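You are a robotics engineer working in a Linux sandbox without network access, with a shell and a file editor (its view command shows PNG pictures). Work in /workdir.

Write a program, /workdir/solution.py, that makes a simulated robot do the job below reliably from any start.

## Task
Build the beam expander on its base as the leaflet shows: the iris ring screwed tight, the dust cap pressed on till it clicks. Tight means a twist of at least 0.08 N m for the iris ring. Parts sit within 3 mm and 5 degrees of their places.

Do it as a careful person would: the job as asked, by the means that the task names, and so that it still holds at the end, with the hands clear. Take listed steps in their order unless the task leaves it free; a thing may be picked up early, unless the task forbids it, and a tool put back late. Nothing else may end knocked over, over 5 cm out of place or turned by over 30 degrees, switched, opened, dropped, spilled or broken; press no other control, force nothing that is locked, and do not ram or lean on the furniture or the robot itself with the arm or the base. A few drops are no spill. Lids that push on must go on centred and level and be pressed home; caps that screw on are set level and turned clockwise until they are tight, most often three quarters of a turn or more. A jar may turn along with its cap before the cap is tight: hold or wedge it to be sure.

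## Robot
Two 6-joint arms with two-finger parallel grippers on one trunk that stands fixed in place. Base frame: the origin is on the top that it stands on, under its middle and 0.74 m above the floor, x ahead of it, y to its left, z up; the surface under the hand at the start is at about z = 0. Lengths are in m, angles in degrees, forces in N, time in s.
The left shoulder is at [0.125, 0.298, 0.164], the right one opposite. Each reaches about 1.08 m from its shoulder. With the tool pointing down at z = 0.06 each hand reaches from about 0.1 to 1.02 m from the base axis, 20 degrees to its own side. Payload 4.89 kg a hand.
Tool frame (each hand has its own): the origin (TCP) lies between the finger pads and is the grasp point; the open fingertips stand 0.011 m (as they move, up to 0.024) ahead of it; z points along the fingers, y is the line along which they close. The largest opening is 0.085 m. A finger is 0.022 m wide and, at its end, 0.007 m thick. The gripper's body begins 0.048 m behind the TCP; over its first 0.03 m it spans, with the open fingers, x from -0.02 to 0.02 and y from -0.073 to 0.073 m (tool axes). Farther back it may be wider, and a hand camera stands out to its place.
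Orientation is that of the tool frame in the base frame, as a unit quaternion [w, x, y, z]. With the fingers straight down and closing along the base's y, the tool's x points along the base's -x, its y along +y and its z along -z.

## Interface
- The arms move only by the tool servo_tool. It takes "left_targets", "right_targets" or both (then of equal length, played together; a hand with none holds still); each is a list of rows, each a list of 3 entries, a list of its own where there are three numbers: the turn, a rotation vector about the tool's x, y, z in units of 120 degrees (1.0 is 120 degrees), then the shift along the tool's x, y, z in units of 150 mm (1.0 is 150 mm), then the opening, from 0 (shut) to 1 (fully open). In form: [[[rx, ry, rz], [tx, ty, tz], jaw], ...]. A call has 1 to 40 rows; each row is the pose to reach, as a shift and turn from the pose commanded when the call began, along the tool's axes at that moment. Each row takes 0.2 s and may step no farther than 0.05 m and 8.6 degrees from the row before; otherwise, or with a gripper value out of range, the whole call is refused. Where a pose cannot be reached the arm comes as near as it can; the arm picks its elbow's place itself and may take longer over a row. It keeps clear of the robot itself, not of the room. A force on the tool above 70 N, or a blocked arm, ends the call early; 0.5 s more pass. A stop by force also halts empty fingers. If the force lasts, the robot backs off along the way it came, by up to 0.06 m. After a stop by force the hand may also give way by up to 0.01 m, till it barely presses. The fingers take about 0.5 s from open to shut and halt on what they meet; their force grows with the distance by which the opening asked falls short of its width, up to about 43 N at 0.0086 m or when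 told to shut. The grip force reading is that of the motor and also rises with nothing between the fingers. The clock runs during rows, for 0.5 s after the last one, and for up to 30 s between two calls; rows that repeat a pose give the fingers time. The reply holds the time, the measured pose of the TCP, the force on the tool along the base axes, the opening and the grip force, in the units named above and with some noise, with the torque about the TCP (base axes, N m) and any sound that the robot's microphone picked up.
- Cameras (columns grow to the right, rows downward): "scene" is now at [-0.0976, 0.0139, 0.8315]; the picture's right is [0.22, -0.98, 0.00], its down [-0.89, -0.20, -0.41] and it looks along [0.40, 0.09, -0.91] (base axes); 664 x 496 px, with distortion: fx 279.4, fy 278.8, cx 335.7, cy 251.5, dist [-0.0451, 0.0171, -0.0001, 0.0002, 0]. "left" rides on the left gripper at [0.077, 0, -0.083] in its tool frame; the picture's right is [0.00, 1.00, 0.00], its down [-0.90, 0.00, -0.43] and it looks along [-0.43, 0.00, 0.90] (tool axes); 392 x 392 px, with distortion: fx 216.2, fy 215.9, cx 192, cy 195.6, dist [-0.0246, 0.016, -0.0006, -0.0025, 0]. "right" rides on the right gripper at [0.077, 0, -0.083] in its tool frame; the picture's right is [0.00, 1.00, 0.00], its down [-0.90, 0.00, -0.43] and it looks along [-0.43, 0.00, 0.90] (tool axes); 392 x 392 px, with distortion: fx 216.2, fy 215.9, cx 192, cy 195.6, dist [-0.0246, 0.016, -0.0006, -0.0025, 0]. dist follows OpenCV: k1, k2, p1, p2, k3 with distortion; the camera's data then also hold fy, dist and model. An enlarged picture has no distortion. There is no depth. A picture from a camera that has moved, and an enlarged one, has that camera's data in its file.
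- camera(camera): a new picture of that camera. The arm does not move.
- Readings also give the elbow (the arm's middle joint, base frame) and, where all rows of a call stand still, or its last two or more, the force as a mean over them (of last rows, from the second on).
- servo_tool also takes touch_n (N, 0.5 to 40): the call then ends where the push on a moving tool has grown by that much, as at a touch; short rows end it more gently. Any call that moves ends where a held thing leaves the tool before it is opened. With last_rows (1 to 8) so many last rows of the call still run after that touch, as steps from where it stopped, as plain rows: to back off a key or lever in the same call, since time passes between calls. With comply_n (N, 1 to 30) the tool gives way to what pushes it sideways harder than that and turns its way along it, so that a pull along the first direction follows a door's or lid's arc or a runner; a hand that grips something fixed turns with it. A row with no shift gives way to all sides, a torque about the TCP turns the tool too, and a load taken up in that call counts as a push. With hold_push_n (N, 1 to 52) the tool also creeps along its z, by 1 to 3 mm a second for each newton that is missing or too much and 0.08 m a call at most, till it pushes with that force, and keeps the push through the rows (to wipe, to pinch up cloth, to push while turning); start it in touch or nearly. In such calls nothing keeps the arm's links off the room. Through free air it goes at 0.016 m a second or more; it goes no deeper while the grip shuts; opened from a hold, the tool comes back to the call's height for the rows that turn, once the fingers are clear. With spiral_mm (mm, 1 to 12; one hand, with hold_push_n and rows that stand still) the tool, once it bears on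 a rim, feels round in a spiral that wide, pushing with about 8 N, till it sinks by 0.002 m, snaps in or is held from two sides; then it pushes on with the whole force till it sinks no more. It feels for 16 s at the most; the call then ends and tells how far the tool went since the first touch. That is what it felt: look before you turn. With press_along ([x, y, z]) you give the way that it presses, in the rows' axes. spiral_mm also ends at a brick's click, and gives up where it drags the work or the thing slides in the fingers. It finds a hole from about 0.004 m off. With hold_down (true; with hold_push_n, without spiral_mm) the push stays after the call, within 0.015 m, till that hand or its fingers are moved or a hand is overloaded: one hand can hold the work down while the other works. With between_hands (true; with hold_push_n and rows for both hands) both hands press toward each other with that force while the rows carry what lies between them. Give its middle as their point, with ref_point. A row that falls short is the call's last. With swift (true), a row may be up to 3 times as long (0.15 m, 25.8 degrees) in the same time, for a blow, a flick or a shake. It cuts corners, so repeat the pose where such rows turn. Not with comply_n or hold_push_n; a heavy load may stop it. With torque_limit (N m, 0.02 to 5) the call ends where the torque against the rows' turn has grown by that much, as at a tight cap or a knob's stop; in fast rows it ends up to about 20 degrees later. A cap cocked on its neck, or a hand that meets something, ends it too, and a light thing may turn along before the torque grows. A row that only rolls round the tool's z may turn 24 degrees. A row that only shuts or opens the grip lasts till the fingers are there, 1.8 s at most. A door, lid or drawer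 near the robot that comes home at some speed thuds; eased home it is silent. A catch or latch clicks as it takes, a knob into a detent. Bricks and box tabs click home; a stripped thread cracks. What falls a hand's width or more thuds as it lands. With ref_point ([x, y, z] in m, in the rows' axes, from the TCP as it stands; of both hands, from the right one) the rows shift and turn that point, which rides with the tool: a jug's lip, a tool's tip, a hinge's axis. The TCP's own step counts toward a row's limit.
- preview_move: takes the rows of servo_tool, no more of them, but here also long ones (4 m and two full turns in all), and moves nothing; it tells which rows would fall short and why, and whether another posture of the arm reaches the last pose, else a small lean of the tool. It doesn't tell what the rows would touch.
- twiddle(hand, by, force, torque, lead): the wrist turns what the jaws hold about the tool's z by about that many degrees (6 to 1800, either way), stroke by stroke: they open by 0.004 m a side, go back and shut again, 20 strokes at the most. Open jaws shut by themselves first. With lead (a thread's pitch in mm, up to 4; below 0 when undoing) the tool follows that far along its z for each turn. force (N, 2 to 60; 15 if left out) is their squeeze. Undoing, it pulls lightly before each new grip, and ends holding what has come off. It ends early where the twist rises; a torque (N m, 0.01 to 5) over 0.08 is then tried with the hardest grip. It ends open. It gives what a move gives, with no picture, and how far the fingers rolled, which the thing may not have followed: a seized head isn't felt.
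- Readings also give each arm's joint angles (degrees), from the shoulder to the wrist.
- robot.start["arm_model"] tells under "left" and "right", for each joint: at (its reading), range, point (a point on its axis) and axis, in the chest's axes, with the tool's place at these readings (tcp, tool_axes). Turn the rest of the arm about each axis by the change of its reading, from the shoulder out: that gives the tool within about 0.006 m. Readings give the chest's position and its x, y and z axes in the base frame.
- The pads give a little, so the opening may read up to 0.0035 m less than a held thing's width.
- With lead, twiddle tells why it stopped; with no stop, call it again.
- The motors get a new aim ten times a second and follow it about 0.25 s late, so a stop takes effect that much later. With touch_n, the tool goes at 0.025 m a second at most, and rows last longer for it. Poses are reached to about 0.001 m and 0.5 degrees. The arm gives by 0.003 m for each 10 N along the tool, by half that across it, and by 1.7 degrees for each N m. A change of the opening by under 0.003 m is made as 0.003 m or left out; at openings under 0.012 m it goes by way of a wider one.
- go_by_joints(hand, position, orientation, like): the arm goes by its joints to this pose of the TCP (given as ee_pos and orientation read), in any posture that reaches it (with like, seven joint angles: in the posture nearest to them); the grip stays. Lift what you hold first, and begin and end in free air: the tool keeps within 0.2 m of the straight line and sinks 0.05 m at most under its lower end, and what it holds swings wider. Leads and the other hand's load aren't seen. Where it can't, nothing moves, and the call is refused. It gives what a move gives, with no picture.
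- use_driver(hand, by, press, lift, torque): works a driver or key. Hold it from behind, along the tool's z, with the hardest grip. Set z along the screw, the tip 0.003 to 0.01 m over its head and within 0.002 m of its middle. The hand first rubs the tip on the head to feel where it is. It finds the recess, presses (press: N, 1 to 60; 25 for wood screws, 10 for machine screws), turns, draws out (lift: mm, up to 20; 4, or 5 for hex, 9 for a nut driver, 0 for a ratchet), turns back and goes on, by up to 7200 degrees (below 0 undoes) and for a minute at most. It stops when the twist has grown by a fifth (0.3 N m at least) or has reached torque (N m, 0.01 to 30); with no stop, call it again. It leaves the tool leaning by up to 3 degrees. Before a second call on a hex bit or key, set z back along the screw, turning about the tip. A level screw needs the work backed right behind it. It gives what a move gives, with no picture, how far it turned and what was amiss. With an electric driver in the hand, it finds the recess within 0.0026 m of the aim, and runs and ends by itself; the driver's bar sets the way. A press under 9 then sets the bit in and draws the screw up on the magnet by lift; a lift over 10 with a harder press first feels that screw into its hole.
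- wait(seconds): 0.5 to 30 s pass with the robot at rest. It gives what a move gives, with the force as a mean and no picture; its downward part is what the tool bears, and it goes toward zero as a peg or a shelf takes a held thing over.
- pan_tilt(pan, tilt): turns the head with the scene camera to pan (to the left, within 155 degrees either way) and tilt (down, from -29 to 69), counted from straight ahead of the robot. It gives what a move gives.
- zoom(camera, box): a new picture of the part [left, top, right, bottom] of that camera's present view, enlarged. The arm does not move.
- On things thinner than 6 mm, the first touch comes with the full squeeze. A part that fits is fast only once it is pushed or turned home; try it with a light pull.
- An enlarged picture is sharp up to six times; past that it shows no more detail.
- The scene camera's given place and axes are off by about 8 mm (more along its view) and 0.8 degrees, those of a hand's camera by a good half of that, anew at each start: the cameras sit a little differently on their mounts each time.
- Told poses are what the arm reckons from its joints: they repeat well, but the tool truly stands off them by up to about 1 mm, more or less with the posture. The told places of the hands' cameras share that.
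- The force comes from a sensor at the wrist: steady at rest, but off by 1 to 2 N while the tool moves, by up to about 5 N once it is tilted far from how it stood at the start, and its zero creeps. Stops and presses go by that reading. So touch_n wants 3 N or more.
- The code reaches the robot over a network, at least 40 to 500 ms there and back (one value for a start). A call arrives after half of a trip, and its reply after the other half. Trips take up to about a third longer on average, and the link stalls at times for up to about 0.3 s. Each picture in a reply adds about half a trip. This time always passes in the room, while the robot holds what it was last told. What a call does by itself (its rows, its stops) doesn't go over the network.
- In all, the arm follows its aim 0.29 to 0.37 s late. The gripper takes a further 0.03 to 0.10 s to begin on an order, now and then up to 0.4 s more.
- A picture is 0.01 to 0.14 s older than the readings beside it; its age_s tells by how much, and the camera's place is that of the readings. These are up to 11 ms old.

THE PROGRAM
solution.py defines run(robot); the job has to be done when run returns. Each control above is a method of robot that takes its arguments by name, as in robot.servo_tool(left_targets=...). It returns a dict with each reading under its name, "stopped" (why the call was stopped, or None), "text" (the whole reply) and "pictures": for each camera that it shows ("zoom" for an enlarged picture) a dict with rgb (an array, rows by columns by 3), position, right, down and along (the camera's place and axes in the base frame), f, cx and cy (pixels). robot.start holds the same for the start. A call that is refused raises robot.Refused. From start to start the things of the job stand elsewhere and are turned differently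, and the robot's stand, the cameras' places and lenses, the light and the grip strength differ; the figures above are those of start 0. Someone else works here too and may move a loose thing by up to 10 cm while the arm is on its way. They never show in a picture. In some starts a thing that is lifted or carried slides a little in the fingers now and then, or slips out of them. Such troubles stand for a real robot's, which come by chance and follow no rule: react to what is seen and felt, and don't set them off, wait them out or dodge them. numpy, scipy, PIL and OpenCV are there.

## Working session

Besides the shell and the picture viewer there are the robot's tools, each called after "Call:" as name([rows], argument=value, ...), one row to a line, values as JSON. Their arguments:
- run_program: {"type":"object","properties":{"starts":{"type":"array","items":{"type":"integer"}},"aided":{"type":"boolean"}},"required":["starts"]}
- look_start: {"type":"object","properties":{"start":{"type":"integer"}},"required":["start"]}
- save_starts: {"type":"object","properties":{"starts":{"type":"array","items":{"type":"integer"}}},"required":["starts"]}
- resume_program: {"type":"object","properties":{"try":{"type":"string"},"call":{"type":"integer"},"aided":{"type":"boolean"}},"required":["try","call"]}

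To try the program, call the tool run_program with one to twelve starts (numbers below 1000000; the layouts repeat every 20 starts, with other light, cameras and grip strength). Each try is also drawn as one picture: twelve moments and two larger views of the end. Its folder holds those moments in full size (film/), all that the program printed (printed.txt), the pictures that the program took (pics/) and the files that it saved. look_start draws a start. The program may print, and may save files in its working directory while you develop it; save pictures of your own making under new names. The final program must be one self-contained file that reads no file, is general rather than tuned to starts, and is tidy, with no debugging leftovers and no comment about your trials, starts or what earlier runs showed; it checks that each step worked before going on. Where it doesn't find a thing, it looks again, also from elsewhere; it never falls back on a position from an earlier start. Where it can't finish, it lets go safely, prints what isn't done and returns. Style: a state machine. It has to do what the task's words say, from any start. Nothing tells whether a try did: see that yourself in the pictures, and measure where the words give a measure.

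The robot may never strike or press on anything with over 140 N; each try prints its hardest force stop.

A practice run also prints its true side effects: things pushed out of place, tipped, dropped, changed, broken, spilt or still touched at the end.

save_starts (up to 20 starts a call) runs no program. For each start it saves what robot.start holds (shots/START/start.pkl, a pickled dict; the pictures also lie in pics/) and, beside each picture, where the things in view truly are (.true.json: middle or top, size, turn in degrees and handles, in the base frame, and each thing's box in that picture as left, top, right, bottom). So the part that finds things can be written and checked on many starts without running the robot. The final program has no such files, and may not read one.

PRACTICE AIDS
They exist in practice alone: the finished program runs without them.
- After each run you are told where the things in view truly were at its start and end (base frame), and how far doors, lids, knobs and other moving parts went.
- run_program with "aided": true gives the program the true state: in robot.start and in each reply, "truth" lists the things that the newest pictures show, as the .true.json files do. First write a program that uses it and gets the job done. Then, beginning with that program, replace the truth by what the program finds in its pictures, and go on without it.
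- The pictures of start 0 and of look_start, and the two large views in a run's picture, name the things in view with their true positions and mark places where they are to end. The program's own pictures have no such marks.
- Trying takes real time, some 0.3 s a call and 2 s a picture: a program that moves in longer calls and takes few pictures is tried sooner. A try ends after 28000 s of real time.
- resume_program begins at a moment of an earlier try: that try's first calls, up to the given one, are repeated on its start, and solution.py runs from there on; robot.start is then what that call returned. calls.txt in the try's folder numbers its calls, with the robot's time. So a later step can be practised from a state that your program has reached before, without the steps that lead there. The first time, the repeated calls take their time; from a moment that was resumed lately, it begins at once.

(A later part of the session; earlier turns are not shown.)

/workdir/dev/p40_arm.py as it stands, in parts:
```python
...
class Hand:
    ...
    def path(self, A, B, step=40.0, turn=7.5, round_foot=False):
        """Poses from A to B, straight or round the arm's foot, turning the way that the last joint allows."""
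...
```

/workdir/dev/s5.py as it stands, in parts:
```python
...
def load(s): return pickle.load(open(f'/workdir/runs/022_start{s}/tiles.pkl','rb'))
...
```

```bash
cd /workdir/dev; cat p50_bench.py; cat tail_dbg.py q1.py ev.sh tr.sh
```

```text
# ---------------------------------------------------------------- the bench

MAST = [(0, 0, 52, 65), *[(x, 0, 36, 112) for x in (48, 0, -48, -96)],
        *[(-0.23 * (z - 140), 0, 24, z) for z in range(160, 900, 40)]]
HEAD_AREA = np.array([-40, -640]), np.array([790, 640])
SEARCH_RANGE = 135
LIKELY_PART = 0.35
LOW_STOP = 125.0                  # how far from the tower a load is taken up to its height


class Bench:
    """What stands on the table.  Obstacles are posts: (x, y, radius, top)."""

    def __init__(self, robot):
        self.robot = robot
        self.hands = [Hand(robot, "right"), Hand(robot, "left")]
        self.base = self.stand = None
        self.built = []                # posed in the base's own frame
        self.loose, self.leaflet, self.surroundings = [], [], []
        self.head_error = np.zeros(3)
        self.spoilt = []               # tool poses that have led to trouble
        self.doubted = []              # parts that a close look did not bear out
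        self.strays = []               # of the last plan: (kind, patch) for what may be a missing part

    def tower(self, *more):
        """The base with what has been built on it, in the base's own frame."""
        return Assembly([(BASE.shape, np.eye(4))] + [(part.kind.shape, part.pose) for part in (*self.built, *more)])

    def missing(self):
        """How many parts of each kind are neither built in nor known to lie somewhere."""
        return Counter(kind for kind, _ in STEPS) - Counter(part.kind for part in self.built + self.loose)

    def floor(self, point):
        """The height of what a part over this point lies on."""
        if np.linalg.norm(point[:2] - self.base[:2, 3]) < DISC_RADIUS:
            return DISC_HEIGHT
        on_stand = self.stand and np.all(abs(apply(inverse(self.stand.pose), point)[:2]) < (68, 18))
        return 26.0 if on_stand else 0.0

    # Finding things

    def head_plan(self):
        """The table as the head camera sees it, joined from enlarged pictures."""
        self.robot.pan_tilt(pan=0, tilt=62)
        lens = self.robot.camera(camera="scene")["pictures"]["scene"]
        whole = View(lens, camera_pose(lens))
        corners = whole.project(np.array([[a[0], b[1], 0] for a in HEAD_AREA for b in HEAD_AREA]))
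        first, size = np.maximum(corners.min(0), 0), whole.size / 5
        last = np.minimum(corners.max(0), whole.size) - size
        columns, rows = (np.linspace(a, b, 1 + int(np.ceil((b - a) / (n - 6)))) for a, b, n in zip(first, last, size))
        boxes = [[int(k) for k in (u, v, u + size[0], v + size[1])] for u in columns for v in rows]
        tiles = [self.robot.zoom(camera="scene", box=box)["pictures"]["zoom"] for box in boxes]
        return Plan([View(tile, shifted(camera_pose(tile), self.head_error)) for tile in tiles], *HEAD_AREA)

    def hand_plan(self, hand, point):
        """The table round a point, as a hand's camera sees it from above."""
        view = hand.look(point, 1.2 * SEARCH_RANGE)
        plan = Plan([view], point[:2] - SEARCH_RANGE, point[:2] + SEARCH_RANGE)
        plan.exclude(self.leaflet)
        return plan

    def survey(self):
        """Find the leaflet, the base, the rod stand and the loose parts with the head camera."""
        for hand in self.hands:
            hand.park()
        plan = self.head_plan()
        self.leaflet, self.surroundings = plan.leaflet(), plan.surroundings()
        plan.exclude(self.leaflet)
        self._find_base(plan)
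        hidden, self.loose = [part for part in self.loose if not plan.shows(part.middle())], []
        self.gather(plan)
        self.loose += [part for part in hidden if self.missing()[part.kind] and self._vacant(part)]

    def _find_base(self, plan):
        yaws = np.arange(-42, 45, 6) + (0 if self.base is None else yaw_of(self.base))
        fits = [locate(plan, self.tower(), [upright(T[:3, 3], yaw) for yaw in yaws], 8, (4, 4, 0, 0, 0, 5))
                for T in plan.spot(BASE, UPRIGHT, 2)]
        fit = max(fits, key=lambda fit: fit.score, default=Fit(None))
        if self.base is None:
            if fit.score < GOOD_FIT:
                raise Trouble("the base is not in view")
            green = cv2.blur(plan.masks["green"].astype(np.float32), (13, 13))
            self.base = max((fit.pose @ upright((0, 0, 0), turn) for turn in (0, 90, 180, 270)),
                            key=lambda T: plan.sample(green, plan.project(apply(T, [FIBRE_TIP]))))
        elif fit.score > GOOD_FIT and apart(fit.pose, self.base) > 8:
            self.base = fit.pose

    def _find_rods(self, plan):
        """Find the rod stand and the rods that stand in it."""
        worth, stand = max(plan.recognise(STAND, [UPRIGHT]), key=lambda entry: entry[0], default=(0, None))
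        if worth > LIKELY_PART:
            if self.stand and apart(stand.pose, self.stand.pose) > 12:
                self.loose = [part for part in self.loose if not (part.is_standing_rod() and part.heights()[0] > 2)]
            self.stand = stand
        for at in STAND_HOLES * bool(self.stand):
            rod = Part(ROD, self.stand.pose @ upright((*at, 4)))
            screens = [(STAND.shape, self.stand.pose), (self.tower(), self.base)]
            if self.missing()[ROD] and plan.holds(plan.project(apply(rod.pose, ROD.shape.height * Z))):
                if refine([plan], ROD.shape, rod.pose, (2, 2, 0, 2, 2, 0), screens, pivot=10).score > GOOD_FIT:
                    self._accept([rod])

    def gather(self, plan):
        """Take the missing parts that a plan shows in among the loose ones."""
        plan.exclude([(*self.base[:2, 3], 29, self.tower().height)])
        if self.missing()[ROD]:
            self._find_rods(plan)
        plan.exclude([post for part in self._standing_about() for post in part.posts()])
        found = [entry for kind in self.missing()
                 for entry in plan.recognise(kind, [LYING] if kind is ROD else [UPRIGHT, LYING], self.floor)]
        self._accept(part for worth, part in sorted(found, key=lambda entry: -entry[0]) if worth > LIKELY_PART)
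        if self.missing()[ROD]:
            self._accept(plan.rods_on_end())
        plan.exclude([post for post in self.posts() if post[3] < 300 and post[3] != DISC_HEIGHT])
        self.strays = [(kind, patch) for kind in self.missing() if kind.colour != "pale" for patch in plan.patches(kind)]
        plan.exclude([(*self.base[:2, 3], DISC_RADIUS, DISC_HEIGHT)])
        self.strays += [(kind, patch) for kind in self.missing() if kind.colour == "pale" for patch in plan.patches(kind)]

    def _accept(self, parts):
        for part in parts:
            if self.missing()[part.kind] and self._vacant(part) and self.lies_flat(part):
                self.loose.append(part)

    def _vacant(self, part):
        return all(np.linalg.norm(part.middle() - other.middle()) > 20 for other in self.loose)

    def lies_flat(self, part):
        """Whether nothing suggests that a part leans on something."""
        if part.kind is ROD and part.pitch() == LYING:
            spine, posts = part.spine(), self.posts(part)
            posts = posts[posts[:, 3] < 100]
            if (np.linalg.norm(spine[:, None, :2] - posts[:, :2], axis=2) < posts[:, 2] + 8).any():
                return False
        return not any(other.pitch() % 180 == part.pitch() % 180 and np.linalg.norm(other.middle() - part.middle()) < 12
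                       for other in self.doubted)

    def _standing_about(self):
        return self.loose + [self.stand] * bool(self.stand)

    def correct_head(self, error):
        """Move all that the head camera has seen by the error that a hand's camera has found."""
        self.head_error = self.head_error + error
        for posts in (self.leaflet, self.surroundings):
            posts[:] = [np.add(post, [*error[:2], 0, 0]) for post in posts]
        for part in self._standing_about():
            part.pose = shifted(part.pose, error)

    # Keeping clear

    def posts(self, but=None):
        """All obstacles but one part, or but the base with what is on it."""
        posts = [*MAST, *self.leaflet, *self.surroundings] + [(*hand.foot[:2], 85, 240) for hand in self.hands]
        posts += [post for part in self._standing_about() if part is not but for post in part.posts()]
        if but is not BASE:
            posts += [(*apply(self.base, x * X)[:2], radius, top) for x, radius, top in BASE_POSTS]
            posts += [post for part in self.built for post in Part(part.kind, self.base @ part.pose).posts()]
        return np.array(posts, float)

    def room(self, hand, poses, opening, posts, load=None):
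        """The least gap from the arm (with a load) at these poses to the posts, to the other arm and to itself."""
        arms = [hand.spheres(T, opening) for T in poses]
        spheres = np.vstack([*map(np.vstack, arms), *(Part(load.kind, T @ load.pose).spine() for T in poses if load)])
        aside = np.linalg.norm(spheres[:, None, :2] - posts[:, :2], axis=2) - posts[:, 2]
        above = spheres[:, 2:3] - posts[:, 3]
        gaps = np.where((aside > 0) & (above > 0), np.hypot(aside, above), np.maximum(aside, above)).min(1)
        other = next(other for other in self.hands if other is not hand)
        return min((gaps - spheres[:, 3]).min(),
                   gap_between(spheres, np.vstack(other.spheres(other.rest, FULL_OPENING))) - 15,
                   *(gap_between(own, upper_arm) - 26 for own, _, upper_arm in arms))

    def rated(self, hand, options, opening, but=None, load=None, enough=16.0):
        """The options (each a list of tool poses) that can be had, with a rating: the roomiest and handiest first."""
        rated, posts = [], self.posts(but)
        for poses in options:
            if all(hand.reaches(T) for T in poses):
                room = self.room(hand, poses, opening, posts, load)
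                strain = max(hand.strain(T) for T in poses)
                spoilt = sum(apart(T, poses[0]) < 30 and np.linalg.norm(rotvec(T[:3, :3].T @ poses[0][:3, :3])) < 20
                             for T in self.spoilt)
                if room > 1:
                    rated.append((min(room, enough) - strain - 8 * spoilt, poses))
        return sorted(rated, key=lambda entry: -entry[0])

    def best(self, hand, options, opening, but=None):
        return next(iter(self.rated(hand, options, opening, but)), (-np.inf, None))

    def best_hand(self, options, opening=FULL_OPENING):
        """The hand that does best at one of these tool poses, and the pose; or None twice."""
        rated = [(*self.best(hand, [[T] for T in options], opening), hand) for hand in self.hands]
        _, poses, hand = max(rated, key=lambda entry: entry[0] - 4 * entry[2].parked)
        return (hand, poses[0]) if poses else (None, None)

    def use(self, hand):
        """Only one arm is over the table at a time."""
        for other in self.hands:
            if other is not hand:
                other.park()
        hand.unpark()

    def way(self, hand, start, goal, margin=14.0):
        """The legs that lead up, across and down to the goal by the lowest way that is clear."""
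        load, posts, ways = hand.load, self.posts(), []

        def room(poses):
            return self.room(hand, poses, hand.asked_opening, posts, load)

        lowest = 185.0
        if load:
            lowest = 45 + max(T[2, 3] - Part(load.kind, T @ load.pose).heights()[0] for T in (start, goal))
        at_ends = min(margin, room([start, goal]) - 1)
        for height in np.arange(max(goal[2, 3], lowest), 490, 20):
            up, over = hand.raised(start, max(height, start[2, 3])), hand.raised(goal, height)
            up_and_down = room(hand.path(start, up, 25) + hand.path(over, goal, 25))
            for round_foot in (False, True):
                poses = hand.path(up, over, 25, 12, round_foot)
                across = room(poses) if all(hand.reaches(T) for T in poses[1:]) else -np.inf
                if min(across, up_and_down) >= min(at_ends, 2):
                    ways.append((min(across - margin, up_and_down - at_ends, 0), height, up, over, round_foot))
            if any(way[0] == 0 for way in ways):
                break
        if not ways:
            return []
        _, _, up, over, round_foot = max(ways, key=lambda way: way[0] - way[1] / 100)
        return [(T, T is over and round_foot) for T, before in ((up, start), (over, up), (goal, over))
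                if T is goal or not np.allclose(T, before, atol=1e-3)]

    def travel(self, hand, goal, margin=14.0):
        for stops in ([hand.aim, goal], [hand.aim, hand.ready, goal]):
            ways = [self.way(hand, *ends, margin) for ends in zip(stops, stops[1:])]
            if all(ways):
                return hand.follow(sum(ways, []), step=30 if hand.load else 42)
        raise OutOfReach(f"the {hand.side} arm has no clear way")

    def bring(self, hand, goal):
        """Carry the load to a pose by the tower, and keep it low till it is near: what slips should not fall far."""
        there = Part(hand.load.kind, goal @ hand.load.pose)
        out = ((hand.aim @ hand.load.pose)[:3, 3] - self.base[:3, 3]) * [1, 1, 0]
        drop, stops = there.heights()[0] - 45, []
        if drop > 30 and np.linalg.norm(out) > LOW_STOP + 15:
            steps = [self.base[:3, 3] + LOW_STOP * rot(Z, turn) @ unit(out) - there.middle() for turn in (0, 25, -25)]
            stops = [shifted(goal, (x, y, -drop)) for x, y, _ in steps]
        for stop in filter(hand.reaches, stops):
            if self.room(hand, [stop], hand.asked_opening, self.posts(), hand.load) > 15:
                legs, last_legs = self.way(hand, hand.aim, stop), self.way(hand, stop, goal, 9)
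                if legs and last_legs and max(T[2, 3] for T, _ in legs) < goal[2, 3] - 20:
                    return hand.follow(legs + last_legs, step=30)
        return self.travel(hand, goal, 9)


# ======== development only
import pickle as _pk, time as _tm, os as _os, io as _io, traceback as _tb
np.set_printoptions(suppress=True, precision=2, linewidth=200)
cv2.setNumThreads(1); _LASTV = []
LOG = []; CALLS = [0]; FITS = []; TRACE = []
_NAMES = {id(v): n for n, v in list(globals().items()) if isinstance(v, (Kind, Shape))}
for _n, _v in list(globals().items()):
    if isinstance(_v, Kind): _NAMES[id(_v.shape)] = _n + ".shape"
def _overlay(view, shape, T, screens, text):
    im = (255 * (np.clip(view.rgb, 0, 255) / 255.) ** 0.65).astype(np.uint8).copy()
    k = 392 / im.shape[0]
    im = cv2.resize(im, None, fx=k, fy=k, interpolation=cv2.INTER_AREA) if k != 1 else im
    for l in _LASTV: l._slopes.clear()
    _LASTV[:] = [view]
    e = visible_edges(view, shape, T, screens) if shape is not None else None
    if e is not None and len(e.points):
        off, w, n = e.find(T, 1.5)
        for u, o, ww in zip(e.pixels(T) * k, off, w):
            cv2.circle(im, (int(u[0] * 8), int(u[1] * 8)), 6, (0, 255, 0) if abs(o) < 1.3 and ww > .1 else (255, 0, 0), -1, cv2.LINE_AA, 3)
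    cv2.putText(im, text, (3, 14), 0, .45, (255, 255, 0), 1, cv2.LINE_AA)
    out = np.zeros((392, 392, 3), np.uint8); w = min(im.shape[1], 392); out[:, :w] = im[:392, :w]
    return out
_refine = refine
def refine(views, shape, T, spread, screens=(), pivot=None, prior=None, yaw=0.0):
    fit = _refine(views, shape, T, spread, screens, pivot, prior, yaw)
    v = views[-1]
    if not isinstance(v, Plan):
        key = _NAMES.get(id(shape), "tower").replace(".shape", "")
        old = v.__dict__.setdefault("fits", {}).get(key)
        if old is None or fit.score > old[0].score: v.fits[key] = (fit, shape, screens)
    return fit
def flush():
    over = []
    for i, l in enumerate(LOG):
        v = l.pop("view")
        l["fits"] = {k: (f.score, f.pose) for k, (f, _, _) in getattr(v, "fits", {}).items()}
        if l["state"] == "calibrate": continue
        for k, (f, shape, screens) in (getattr(v, "fits", None) or {"-": (Fit(None), None, ())}).items():
            over.append((v, shape, f.pose, screens, f"v{i} c{l['call']} {l['state']} {k} {f.score:.2f}"))
    for k in range(0, min(len(over), 300), 20):
        ims = [_overlay(*o) for o in over[k:k + 20]]; ims = ims + [0 * ims[0]] * (-len(ims) % 5)
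        cv2.imwrite(f"over{k // 20}.jpg", np.vstack([np.hstack(ims[i:i + 5]) for i in range(0, len(ims), 5)])[..., ::-1], [1, 88])
    _pk.dump(LOG, open("log.pkl", "wb"))
def trace(*a):
    TRACE.append(f"[{CALLS[0]} t{Spy.t:.0f}] " + " ".join(str(x) for x in a))
    open("trace.txt", "a").write(TRACE[-1] + "\n")
class Spy:
    t = 0; state = ""
    def __init__(s, robot):
        s._r = robot; s.start = robot.start; s.Refused = robot.Refused; s.truth = robot.start.get("truth"); Spy.t = robot.start.get("t", 0); s.last = robot.start
    def __getattr__(s, name):
        f = getattr(s._r, name)
        def call(**kw):
            r = f(**kw); CALLS[0] += 1
            if r.get("truth") is not None: s.truth = r["truth"]
            if "t" in r: Spy.t = r["t"]
            if "left_ee_pos" in r: s.last = r
            extra = [l for l in r.get("text", "").split("\n") if l and not l.startswith(("t:", "left_", "right_", "chest", "head pan", "Pictures", "picture", "stops so far", "hardest press")) and "joints allow" not in l]
            extra = [l for l in extra if "changed by as much as was asked" not in l]
            if name not in ("zoom", "camera") and extra: trace("   ", name, "|", " / ".join(extra)[:260])
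            return r
        return call
_look = Hand.look
def look(self, point, radius):
    for l in LOG[-3:]: l['view']._slopes.clear()
    v = _look(self, point, radius)
    LOG.append(dict(call=CALLS[0], state=Spy.state, view=v, side=self.side, rgb=v.rgb, f=v.f, centre=v.centre, camera=v.camera.copy(), tool=v.tool, opening=self.opening, truth=self.robot.truth))
    return v
Hand.look = look
_feel = Hand.feel
def feel(self, *legs, force=5.0):
    r = _feel(self, *legs, force=force)
    trace("    feel", r, "to goal", (self.pose[:3, 3] - legs[-1][0][:3, 3]), "F", self.force)
    return r
Hand.feel = feel
def say(hand, tag):
    trace(f"{tag}: p", hand.pose[:3, 3], "F", hand.force, "M", hand.moment, f"w {hand.opening:.1f}", (hand.stopped or "")[:70])
    print(TRACE[-1])
def tru(robot, name, near):
    c = [t for t in robot.truth or [] if t["name"] == name]
    if not c: return None
    t = min(c, key=lambda t: np.linalg.norm(1000 * np.array(t["centre"]) - near))
    return t["centre"], t["yaw"], t["tilt"], t["foot_top_z"]
_measure_load = measure_load
def measure_load(hand):
    a = hand.pose @ squared_up(hand.load.kind, hand.load.pose)
    _measure_load(hand)
    b = hand.pose @ hand.load.pose; R = rot(Z, tool_yaw(hand.pose))
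    trace("    load moved", (b[:3, 3] - a[:3, 3]) @ R, rotvec(b[:3, :3] @ a[:3, :3].T) @ R, "mid in tool", hand.load.middle())
_measure_foot = measure_foot
def measure_foot(hand):
    a = hand.load.pose; _measure_foot(hand); trace("    foot moved", hand.load.pose[:3, 3] - a[:3, 3])
_is_seated = seen_seated
def seen_seated(bench, hand, part, proud=0.0):
    r = _is_seated(bench, hand, part, proud); f = LOG[-1]["view"].__dict__.get("fits", {})
    trace("    seated", round(r, 2), {k: round(v[0].score, 2) for k, v in f.items()}); return r
_measure_tower = measure_tower
def measure_tower(bench, hand, height, *more):
    a = bench.base; v = _measure_tower(bench, hand, height, *more)
    trace("    tower moved", bench.base[:3, 3] - a[:3, 3], round(wrap(yaw_of(bench.base) - yaw_of(a)), 2))
    return v
class _P(_pk.Pickler):
    def persistent_id(s, o):
        return "robot" if isinstance(o, Spy) else _NAMES.get(id(o))
def dump(builder, state):
    name = f"state{CALLS[0]}.pkl"
    st = builder.robot.start
    d = {k: v for k, v in vars(builder).items()}
    flat = lambda o: {k: v for k, v in vars(o).items()}
    class P(_P):
        def reducer_override(s, o):
            if isinstance(o, type) and o.__name__ in ("Bench", "Hand", "Part", "Move"): return eval, ("__CLASSES__['%s']" % o.__name__,)
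            return NotImplemented
    P(open(name, "wb"), 4).dump(dict(d=d, state=state, call=CALLS[0], pics={s: st["pictures"][s] for s in ("left", "right")}, arm_model=st["arm_model"]))
def restore(robot, path):
    import builtins; builtins.__CLASSES__ = globals()
    class U(_pk.Unpickler):
        def persistent_load(s, n): return robot if n == "robot" else eval(n, globals())
    s = U(open(path, "rb")).load()
    robot.start = dict(robot.start, pictures=s["pics"], arm_model=s["arm_model"])
    b = Builder.__new__(Builder); vars(b).update(dict(attempts=0, rescues=[], put_downs=0, searched=False), **s["d"]); CALLS[0] = s["call"]
    for k in ("doubted", "strays"): vars(b.bench).setdefault(k, [])
    for h in b.bench.hands: h.ready = h._high_pose(h.inward * 35)
    return b, State[s["state"].upper()]
def instrument():
    for st in State:
        name = st.name.lower()
        if hasattr(Builder, name):
            def wrapped(self, _f=getattr(Builder, name), _n=name):
                Spy.state = _n; k = len(self.bench.built); t0 = _tm.process_time()
                trace(_n.upper(), k, STEPS[k][0].name if k < len(STEPS) else "", self.hand.side)
                if _n != "calibrate": dump(self, _n)
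                try:
                    r = _f(self)
                except Exception as e:
                    trace("  TROUBLE", repr(e)[:300], "at", self.hand.pose[:3, 3]); raise
                if _n == "plan" and r is State.PICK:
                    m = self.move; trace("    move", m.hand.side, m.part.middle(), "pitch", m.part.pitch(), "yaw", round(tool_yaw(m.grasp)), "tilt", round(tool_tilt(m.grasp)), m.last_tilt, "seat" if m.seating else "RELAY", f"cpu {_tm.process_time() - t0:.1f}")
                if _n in ("survey", "search"):
                    trace("    loose", [(p.kind.name.split()[0], *p.middle().round().astype(int).tolist(), p.pitch()) for p in self.bench.loose], "base", self.bench.base[:3, 3], "missing", [k.name for k in self.bench.missing()], "strays", [(k.name.split()[0], *p.mean(0)[:2].round().astype(int).tolist(), len(p)) for k, p in self.bench.strays])
                if _n == "rescue" and r is State.PUT_DOWN:
                    m = self.move; trace("    rescued", m.hand.side, m.grasp[:3, 3], "yaw", round(tool_yaw(m.grasp)), "tilt", round(tool_tilt(m.grasp)), "w", m.hand.opening)
                return r
            setattr(Builder, name, wrapped)
RESUME = None
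def run(robot):
    robot = Spy(robot); instrument()
    try:
        if RESUME:
            b, state = restore(robot, RESUME); b.run(prepare(b, state))
        else:
            Builder(robot).run()
    except Exception:
        _tb.print_exc(); print(_tb.format_exc()[-900:])
    finally:
        flush(); import resource; print("calls", CALLS[0], "looks", len(LOG), "MB", resource.getrusage(0).ru_maxrss // 1024, "cpu", int(_tm.process_time()))
def prepare(b, state): return state
STOP_AT = [99]
_plan = Builder.plan
Builder.plan = lambda self: State.DONE if len(self.bench.built) >= STOP_AT[0] else _plan(self)
from off import *
g=load_code(); globals().update(g)
import sys
def st(run,c):
    F=Fake(6); r=g['Spy'](F); b,s=g['restore'](r,f'/workdir/runs/{run}/state{c}.pkl'); return b
if __name__=='__main__':
  for c in (823,1008,1092):
    b=st('036_start46',c); h=b.bench.hands[1]
    print(c,np.array(b.bench.surroundings)-[[1e5,0,1e5,0],[0]*4,[0]*4]); print(' leaflet',np.array(b.bench.leaflet)[:,:2].min(0),np.array(b.bench.leaflet)[:,:2].max(0))
    print(' pose',h.pose[:3,3],tool_yaw(h.pose),tool_tilt(h.pose),'joints',[p.round() for p in h.posture(h.pose)[0]], 'room',b.bench.room(h,[h.pose],85,b.bench.posts()))
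    print(' goal',b.bench.spoilt[-1][:3,3],tool_yaw(b.bench.spoilt[-1]),tool_tilt(b.bench.spoilt[-1]))
#!/bin/bash
# ev.sh RUN [from call] [to call]: events only
awk -v a=${2:-0} -v b=${3:-99999} '{c=substr($1,2)+0} c>=a && c<=b' /workdir/runs/$1/trace.txt | grep -v "feel False\|tower moved\|servo_tool | stopped in row.*touch\|servo_tool | stopped in row.*push\|servo_tool | heard: t[aih]\|\] PLAN\|\] RECOVER\|\] PICK\|\] CARRY\|\] INSERT\|\] CHECK\|\] SURVEY" | grep -v "${4:-load moved\|feel True}" | sed -E 's/loose \[.*\] base \[[^]]*\] /loose.. /; s/ +/ /g; s/ t[0-9]+\]/]/' | cut -c1-200
#!/bin/bash
# tr.sh RUN [from line]: short trace
grep -v "feel False\|tower moved\|load moved\|servo_tool | stopped in row.*touch\|servo_tool | stopped in row.*push\|servo_tool | heard: t[ai]" /workdir/runs/$1/trace.txt | tail -n +${2:-1} | cut -c1-${3:-250}
```

```bash
cd /workdir/dev; cat p30_vision.py; ls ../runs | tail -12; cat ../runs/046_start63/printed.txt | head -40; ls ../runs/046_start63 | head -50
```

```text
# ---------------------------------------------------------------- pictures and edge fitting

CAMERA_MOUNT = frame((77, 0, -82.7), np.array([Y, [-0.9026, 0, -0.4305], [-0.4305, 0, 0.9026]]).T)
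CAMERA_MOUNT[:3, :3] = Rotation.from_matrix(CAMERA_MOUNT[:3, :3]).as_matrix()
LIFTED_SHADOWS = 255 * (np.arange(256, dtype=np.float32) / 255 + 0.01) ** 0.6
GOOD_FIT, SEATED_FIT, CLEAR_FIT = 0.45, 0.5, 0.6


def camera_pose(picture):
    axes = np.array([picture["right"], picture["down"], picture["along"]]).T
    return frame(1000 * np.array(picture["position"]), Rotation.from_matrix(axes).as_matrix())


class View:
    """An enlarged picture (a pinhole camera) with the true pose of its camera."""

    def __init__(self, picture, camera, tool=None):
        self.rgb, self.camera, self.tool = picture["rgb"], camera, tool
        self.f, self.centre = picture["f"], np.array([picture["cx"], picture["cy"]])
        self.size = np.array(self.rgb.shape[1::-1])
        self._slopes = {}

    def project(self, points):
        q = (points - self.camera[:3, 3]) @ self.camera[:3, :3]
        return self.centre + self.f * q[..., :2] / np.maximum(q[..., 2:], 1)

    def rays(self, pixels):
        d = (np.asarray(pixels, float) - self.centre) / self.f
        return unit(np.concatenate([d, np.ones_like(d[..., :1])], -1) @ self.camera[:3, :3].T)

    def at_height(self, pixels, z):
        d = self.rays(pixels)
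        return self.camera[:3, 3] + d * (z - self.camera[2, 3]) / d[..., 2:]

    def scale(self, point):
        """Pixels per mm at a point."""
        return self.f / ((point - self.camera[:3, 3]) @ self.camera[:3, 2])

    def holds(self, pixels, margin=3):
        return np.all((pixels > margin) & (pixels < self.size - 1 - margin), axis=-1)

    def sample(self, image, pixels):
        flat = pixels.reshape(-1, 2).astype(np.float32)
        rows = np.vstack([flat, np.zeros((-len(flat) % 1024, 2), np.float32)]).reshape(-1, 1024, 2)
        values = cv2.remap(image, rows, None, cv2.INTER_LINEAR)
        return values.reshape(-1, *image.shape[2:])[:len(flat)].reshape(pixels.shape[:-1] + image.shape[2:])

    def contrast(self, pixels, normals, blur):
        """How much of an edge runs across the normals at these pixels, from 0 to 1."""
        if blur not in self._slopes:
            tensor = np.zeros(self.rgb.shape, np.float32)
            for channel in cv2.split(self.rgb):
                smooth = cv2.GaussianBlur(LIFTED_SHADOWS[channel], (0, 0), blur)
                gx, gy = (cv2.Sobel(smooth, cv2.CV_32F, *order, scale=1 / 8) for order in ((1, 0), (0, 1)))
                for k, product in enumerate((gx * gx, gx * gy, gy * gy)):
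                    tensor[..., k] += product / 3
            grain = np.sqrt(np.percentile(tensor[::2, ::2, 0] + tensor[::2, ::2, 2], 30))
            self._slopes[blur] = tensor, 3 * grain + 2 / blur
        tensor, soft = self._slopes[blur]
        t = self.sample(tensor, pixels)
        nx, ny = normals[..., 0], normals[..., 1]
        across = t[..., 0] * nx * nx + 2 * t[..., 1] * nx * ny + t[..., 2] * ny * ny
        along = t[..., 0] + t[..., 2] - across
        slope = np.sqrt(np.maximum(across - 2 * along, 0))
        return slope / (slope + soft)


@dataclass
class Edges:
    """The edge points of a shape that a view shows, in the shape's frame."""
    view: View
    points: np.ndarray
    tangents: np.ndarray

    def pixels(self, T):
        return self.view.project(apply(T, self.points))

    def normals(self, T):
        step = unit(self.view.project(apply(T, self.points + 0.1 * self.tangents)) - self.pixels(T))
        return np.c_[-step[:, 1], step[:, 0]]

    def find(self, T, reach):
        """For each point: the offset (px) of the nearest clear edge in the picture, its weight, the normal."""
        normals = self.normals(T)
        blur = 1.0 if reach < 4 else 1.6
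        offsets = np.arange(-np.ceil(2.2 * reach), np.ceil(2.2 * reach) + 0.1, 0.5)
        line = self.pixels(T)[:, None] + offsets[:, None] * normals[:, None]
        side = (normals[:, ::-1] * [1, -1])[:, None]
        profile = np.mean([self.view.contrast(line + s * side, normals[:, None], blur) for s in (-1.5, 0, 1.5)], 0)
        before, here, after = profile[:, :-2], profile[:, 1:-1], profile[:, 2:]
        peaks = offsets[1:-1] + 0.25 * (after - before) / np.maximum(2 * here - before - after, 1e-6)
        worth = np.where((here > before) & (here >= after), here ** 2 * np.exp(-0.5 * (peaks / reach) ** 2), 0)
        best = (np.arange(len(worth)), worth.argmax(1))
        return np.where(worth[best] > 0, peaks[best], 0), worth[best], normals


def visible_edges(view, shape, T, screens=()):
    """screens are (shape, pose) pairs that may stand between the camera and the shape."""
    eye = view.camera[:3, 3]
    points, tangents = shape.outline(apply(inverse(T), eye))
    world = apply(T, points)
    seen = view.holds(view.project(world))
    for screen, S in screens:
        seen[seen] = ~screen.hides(apply(inverse(S), world[seen]), apply(inverse(S), eye))
    return Edges(view, points[seen], tangents[seen])


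@dataclass
class Fit:
    pose: np.ndarray
    score: float = 0.0


def edge_score(edges, T):
    """The share of the points that lie on an edge of the picture."""
    if len(edges.points) < 12:
        return 0.0
    near = max(1.3, 0.22 * edges.view.scale(apply(T, edges.points.mean(0))))
    offsets, weights, _ = edges.find(T, 1.15 * near)
    return float(np.mean((np.abs(offsets) < near) * np.minimum(weights / 0.2, 1)))


def refine(views, shape, T, spread, screens=(), pivot=None, prior=None, yaw=0.0):
    """Pull pose T onto the pictures' edges.

    spread is how far the pose may be from prior, along and about upright axes that are turned by yaw
    (0 holds one fixed).  It turns about the point of its own axis at the height pivot.
    """
    pivot = Z * (shape.height if pivot is None else pivot)
    prior = T if prior is None else prior
    axes, spread = rot(Z, yaw), np.array(spread, float)
    free = np.flatnonzero(spread)

    def moved(T, twist):
        return shifted(turned(T, rot(axes @ twist[3:], 1), apply(T, pivot)), axes @ twist[:3])

    for k, reach in enumerate((6, 4, 3, 2, 1.5, 1.2)):
        if k % 3 == 0:
            sets = [visible_edges(view, shape, T, screens) for view in views]
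            if sum(len(edges.points) for edges in sets) < 12:
                return Fit(T)
            sets = [edges for edges in sets if len(edges.points)]
        for _ in range(2):
            drift = np.r_[(apply(T, pivot) - apply(prior, pivot)) @ axes, rotvec(T[:3, :3] @ prior[:3, :3].T) @ axes]
            normal_matrix, pull = np.diag(spread[free] ** -2), -drift[free] / spread[free] ** 2
            for edges in sets:
                offsets, weights, normals = edges.find(T, reach)
                here = edges.pixels(T)
                J = np.array([((edges.pixels(moved(T, 0.01 * np.eye(6)[i])) - here) * normals).sum(1)
                              for i in free]).T / 0.01
                normal_matrix += J.T @ (J * weights[:, None]) / 4
                pull += J.T @ (offsets * weights) / 4
            twist = np.zeros(6)
            twist[free] = np.linalg.solve(normal_matrix, pull)
            T = moved(T, twist)
    return Fit(T, min(edge_score(edges, T) for edges in sets))


def search(view, shape, guesses, span, screens=(), keep=3):
    """The best few poses among the guesses, each slid level by up to span."""
    found = []
    for T in guesses:
        edges = visible_edges(view, shape, T, screens)
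        if len(edges.points) < 12:
            continue
        pick = slice(None, None, 1 + len(edges.points) // 160)
        here, normals = edges.pixels(T)[pick], edges.normals(T)[pick]
        slides = np.array([edges.pixels(shifted(T, step))[pick] - here for step in (X, Y)])
        step = 3 / view.scale(apply(T, edges.points.mean(0)))
        ticks = step * np.arange(-np.ceil(span / step), np.ceil(span / step) + 1)
        grid = np.stack(np.meshgrid(ticks, ticks, indexing="ij"), -1)
        scores = view.contrast(here + np.tensordot(grid, slides, 1), normals, 1.6).mean(-1)
        for i, j in np.argwhere(scores == ndimage.maximum_filter(scores, 3)):
            found.append((scores[i, j], T, grid[i, j]))
    found.sort(key=lambda entry: -entry[0])
    return [shifted(T, (*slide, 0)) for _, T, slide in found[:keep]]


def locate(view, shape, guesses, span, spread, screens=(), **options):
    """Search near the guesses, refine the best poses and return the one that fits best."""
    fits = [refine([view], shape, T, spread, screens, **options) for T in search(view, shape, guesses, span, screens)]
    return max(fits, key=lambda fit: fit.score, default=Fit(guesses[0]))
045_start58
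045_start59
045_start60
045_start61
045_start62
046_start63
046_start64
046_start65
046_start66
046_start67
046_start68
047_start68
the left camera saw the base too seldom
the base is not where it was
the base is not where it was
the base is not where it was
the base is not where it was
the base is not where it was
the purple lens cell slipped out of the fingers
calls 572 looks 142 MB 348 cpu 94
calls.txt
film
film.png
log.pkl
over0.jpg
over1.jpg
over2.jpg
over3.jpg
over4.jpg
over5.jpg
over6.jpg
pics
printed.txt
solution.py
state0.pkl
state113.pkl
state121.pkl
state126.pkl
state134.pkl
state136.pkl
state144.pkl
state149.pkl
state152.pkl
state154.pkl
state162.pkl
state172.pkl
state175.pkl
state177.pkl
state185.pkl
state195.pkl
state199.pkl
state201.pkl
state209.pkl
state219.pkl
state223.pkl
state225.pkl
state233.pkl
state243.pkl
state247.pkl
state249.pkl
state257.pkl
state260.pkl
state262.pkl
state265.pkl
state267.pkl
state272.pkl
state291.pkl
state301.pkl
state304.pkl
state306.pkl
```

```bash
cd /workdir/dev; awk '{c=substr($1,2)+0} c>=240 && c<=360' ../runs/046_start63/trace.txt | cut -c1-230; cat v.py; python3 - <<'E'
import pickle
L=pickle.load(open('/workdir/runs/046_start63/log.pkl','rb'))
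for i,l in enumerate(L):
    if 245<=l['call']<=360: print(i,l['call'],l['state'],l['side'],{k:round(v[0],2) for k,v in l['fits'].items()})
E
```

```text
[241 t523]     foot moved [0.19 0.   0.05]
[243 t527]     feel False to goal [ 0.1  -0.45  0.28] F [ 1.  -0.7 -0.2]
[243 t527] INSERT 5 cage rod right
[245 t539]     feel True to goal [0.8  0.05 4.68] F [ 1.1 -0.4  1.2]
[247 t545] CHECK 5 cage rod right
[249 t546]     seated 0.74 {'ROD': 0.74}
[249 t546] PLAN 6 red cage plate right
[249 t546]     move right [205.52 138.6    6.35] pitch 0 yaw 83 tilt 43 43 seat cpu 0.2
[249 t546] PICK 6 red cage plate right
[253 t556]     feel False to goal [-0.09 -0.08 -0.61] F [ 4.2 -2.3 -0.4]
[257 t561] CARRY 6 red cage plate right
[259 t566]     load moved [-0.26 -0.01 -0.23] [0.06 1.13 0.03] mid in tool [-0.52 -0.02 26.12]
[260 t566]   TROUBLE Unseen('the base is not where it was') at [205.8  41.4 186.8]
[260 t566] RECOVER 6 red cage plate right
[262 t572] CARRY 6 red cage plate right
[264 t577]     load moved [-0.06  0.01 -0.21] [-0.05  0.12  0.06] mid in tool [-0.62 -0.   26.31]
[265 t577]   TROUBLE Unseen('the base is not where it was') at [280.9  -4.8 186.5]
[265 t577] RECOVER 6 red cage plate right
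[267 t583] PUT_BACK 6 red cage plate right
[270 t593]     feel True to goal [-0.44  0.2   4.55] F [ 3.4 -1.5  0.2]
[272 t597] SURVEY 6 red cage plate right
[291 t613]     loose [('blue', 269, -316, 6, 0), ('iris', 347, -161, 11, 0), ('dust', 292, -165, 6, 0), ('gold', 162, -70, 7, 0), ('red', 205, 139, 6, 0), ('short', 140, -120, 8, 0), ('purple', 189, -240, 7, 0), ('long', 402, -82,
[291 t613] PLAN 6 red cage plate right
[291 t613]     move right [205.42 139.3    6.35] pitch 0 yaw 83 tilt 43 43 seat cpu 0.2
[291 t613] PICK 6 red cage plate right
[297 t650]     feel False to goal [ 1.19 -0.56 -1.27] F [ 4.3 -2.1  0.1]
[301 t656] CARRY 6 red cage plate right
[303 t664]     load moved [-1.66 -0.05  0.36] [-0.48  1.37 -0.64] mid in tool [ 0.63  0.   25.92]
[304 t664]   TROUBLE Unseen('the base is not where it was') at [251.9 116.6 185.6]
[304 t664] RECOVER 6 red cage plate right
[306 t670] CARRY 6 red cage plate right
[309 t680]     load moved [-0.08 -0.04 -0.42] [-0.2   0.25  0.09] mid in tool [ 0.38 -0.02 26.27]
[310 t680]   TROUBLE Unseen('the base is not where it was') at [325.7  71.2 186.1]
[310 t680] RECOVER 6 red cage plate right
[312 t686] PUT_BACK 6 red cage plate right
[315 t697]     feel True to goal [0.01 0.74 3.77] F [ 4.1 -1.6 -0.3]
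[317 t701] SURVEY 6 red cage plate right
[336 t717]     loose [('blue', 269, -316, 6, 0), ('iris', 347, -161, 11, 0), ('dust', 292, -165, 6, 0), ('gold', 162, -70, 7, 0), ('red', 206, 139, 6, 0), ('short', 140, -120, 8, 0), ('purple', 189, -240, 7, 0), ('long', 402, -82,
[336 t717] PLAN 6 red cage plate right
[336 t717]     move right [205.53 139.36   6.35] pitch 0 yaw 83 tilt 43 43 seat cpu 0.2
[336 t717] PICK 6 red cage plate right
[342 t754]     feel False to goal [0.63 0.35 0.38] F [ 3.1 -2.3 -0.4]
[346 t760] CARRY 6 red cage plate right
[348 t765]     load moved [-0.44 -0.04 -0.4 ] [-0.1   1.   -0.24] mid in tool [-0.8  -0.03 27.43]
[349 t765]   TROUBLE Unseen('the base is not where it was') at [206.7  42.1 187.6]
[349 t765] RECOVER 6 red cage plate right
[351 t771] CARRY 6 red cage plate right
[353 t775]     load moved [-0.08  0.01 -0.3 ] [-0.03  0.16  0.07] mid in tool [-0.95 -0.02 27.69]
[354 t775]     tower moved [ 0.16 -0.07 -0.11] -1.08
[356 t782]     feel False to goal [ 0.47 -0.46 -0.15] F [ 3.2 -2.5 -0.9]
[356 t782] INSERT 6 red cage plate right
[358 t793]     feel True to goal [0.17 0.14 3.95] F [ 3.4 -2.5  0.6]
[360 t798] CHECK 6 red cage plate right
"""v.py RUN out a-b ... : montage of logged views by call range"""
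import sys,pickle,numpy as np,cv2
L=pickle.load(open(f'/workdir/runs/{sys.argv[1]}/log.pkl','rb')); ims=[]
for r in sys.argv[3:]:
    a,b=(map(int,r.split('-')) if '-' in r else (int(r),int(r)))
    for i,l in enumerate(L):
        if a<=l['call']<=b:
            im=(255*(l['rgb']/255.)**.7).astype(np.uint8); im=cv2.resize(im,(392,392))
            cv2.putText(im,f"v{i} c{l['call']} {l['state']} "+' '.join(f'{k[:6]} {s:.2f}' for k,(s,_) in l['fits'].items()),(3,14),0,.45,(255,255,0),1,cv2.LINE_AA); ims.append(im)
n=min(len(ims),4); ims+=[0*ims[0]]*(-len(ims)%n)
cv2.imwrite(f'/workdir/pics/{sys.argv[2]}.jpg',np.vstack([np.hstack(ims[i:i+n]) for i in range(0,len(ims),n)])[...,::-1],[1,88])
75 249 check right {'ROD': 0.74}
76 251 pick right {'RED': 0.87}
77 254 pick right {'RED': 0.93}
78 259 carry right {'RED': 0.96}
79 260 carry right {'tower': 0.38}
80 264 carry right {'RED': 0.89}
81 265 carry right {'tower': 0.44}
82 295 pick right {'RED': 0.88}
83 298 pick right {'RED': 0.91}
84 303 carry right {'RED': 0.93}
85 304 carry right {'tower': 0.4}
86 309 carry right {'RED': 0.81}
87 310 carry right {'tower': 0.41}
88 340 pick right {'RED': 0.86}
89 343 pick right {'RED': 0.92}
90 348 carry right {'RED': 0.96}
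91 349 carry right {'tower': 0.39}
92 353 carry right {'RED': 0.86}
93 354 carry right {'tower': 0.49}
```

```bash
cd /workdir/dev; python3 v.py 046_start63 a63 260 265 304 310 349 354 243 249; python3 - <<'E'
import pickle,glob,os,numpy as np
for d in sorted(glob.glob('/workdir/runs/04[4-6]_start*')):
    if not os.path.exists(d+'/log.pkl'): continue
    L=pickle.load(open(d+'/log.pkl','rb'))
    print(os.path.basename(d),' '.join(f"{l['fits']['tower'][0]:.2f}"[1:] for l in L if 'tower' in l['fits'] and l['state']=='carry'))
E
```

```text
044_start50 .66
045_start56 .92 .92 .82 .78 .74 .79 .65 .75 .81 .73 .78 .82 .78 .64 .76
045_start58 .87 .90 .78 .72 .76 .79 .69 .85 .88 .75 .86 .76 .78 .79 .76
045_start59 .86 .80 .70 .67 .71 .77 .65 .86 .87 .73 .78 .82 .85 .70 .72
045_start60 .88 .79 .73 .73 .73 .73 .59 .82 .78 .69 .78 .83 .86 .71 .72
045_start61 .91 .92 .77 .76 .77 .80 .63 .80 .89 .76 .83 .76 .65 .72 .76
045_start62 .85 .84 .73 .75 .73 .78 .49 .70 .81 .71 .82 .72 .66 .62 .61
046_start63 .88 .86 .71 .73 .73 .78 .38 .44 .40 .41 .39 .49 .77 .88 .73 .78 .78 .67 .64 .70
046_start64 .86 .84 .86 .81 .78 .82 .72 .77 .84 .76 .85 .81 .77 .74 .76
046_start65 .81 .83 .82 .69 .71 .69 .60 .70 .84 .76 .69 .86 .73 .65 .63
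046_start66 .84 .83 .71 .68 .75 .82 .77 .74 .73 .75 .64 .52 .82 .82 .81 .70 .74 .80 .70 .69
046_start67 .90 .90 .91 .82 .80 .81 .68 .89 .92 .82 .92 .91 .83 .69 .75
046_start68 .88 .84 .85 .75 .75 .77 .58 .73
```

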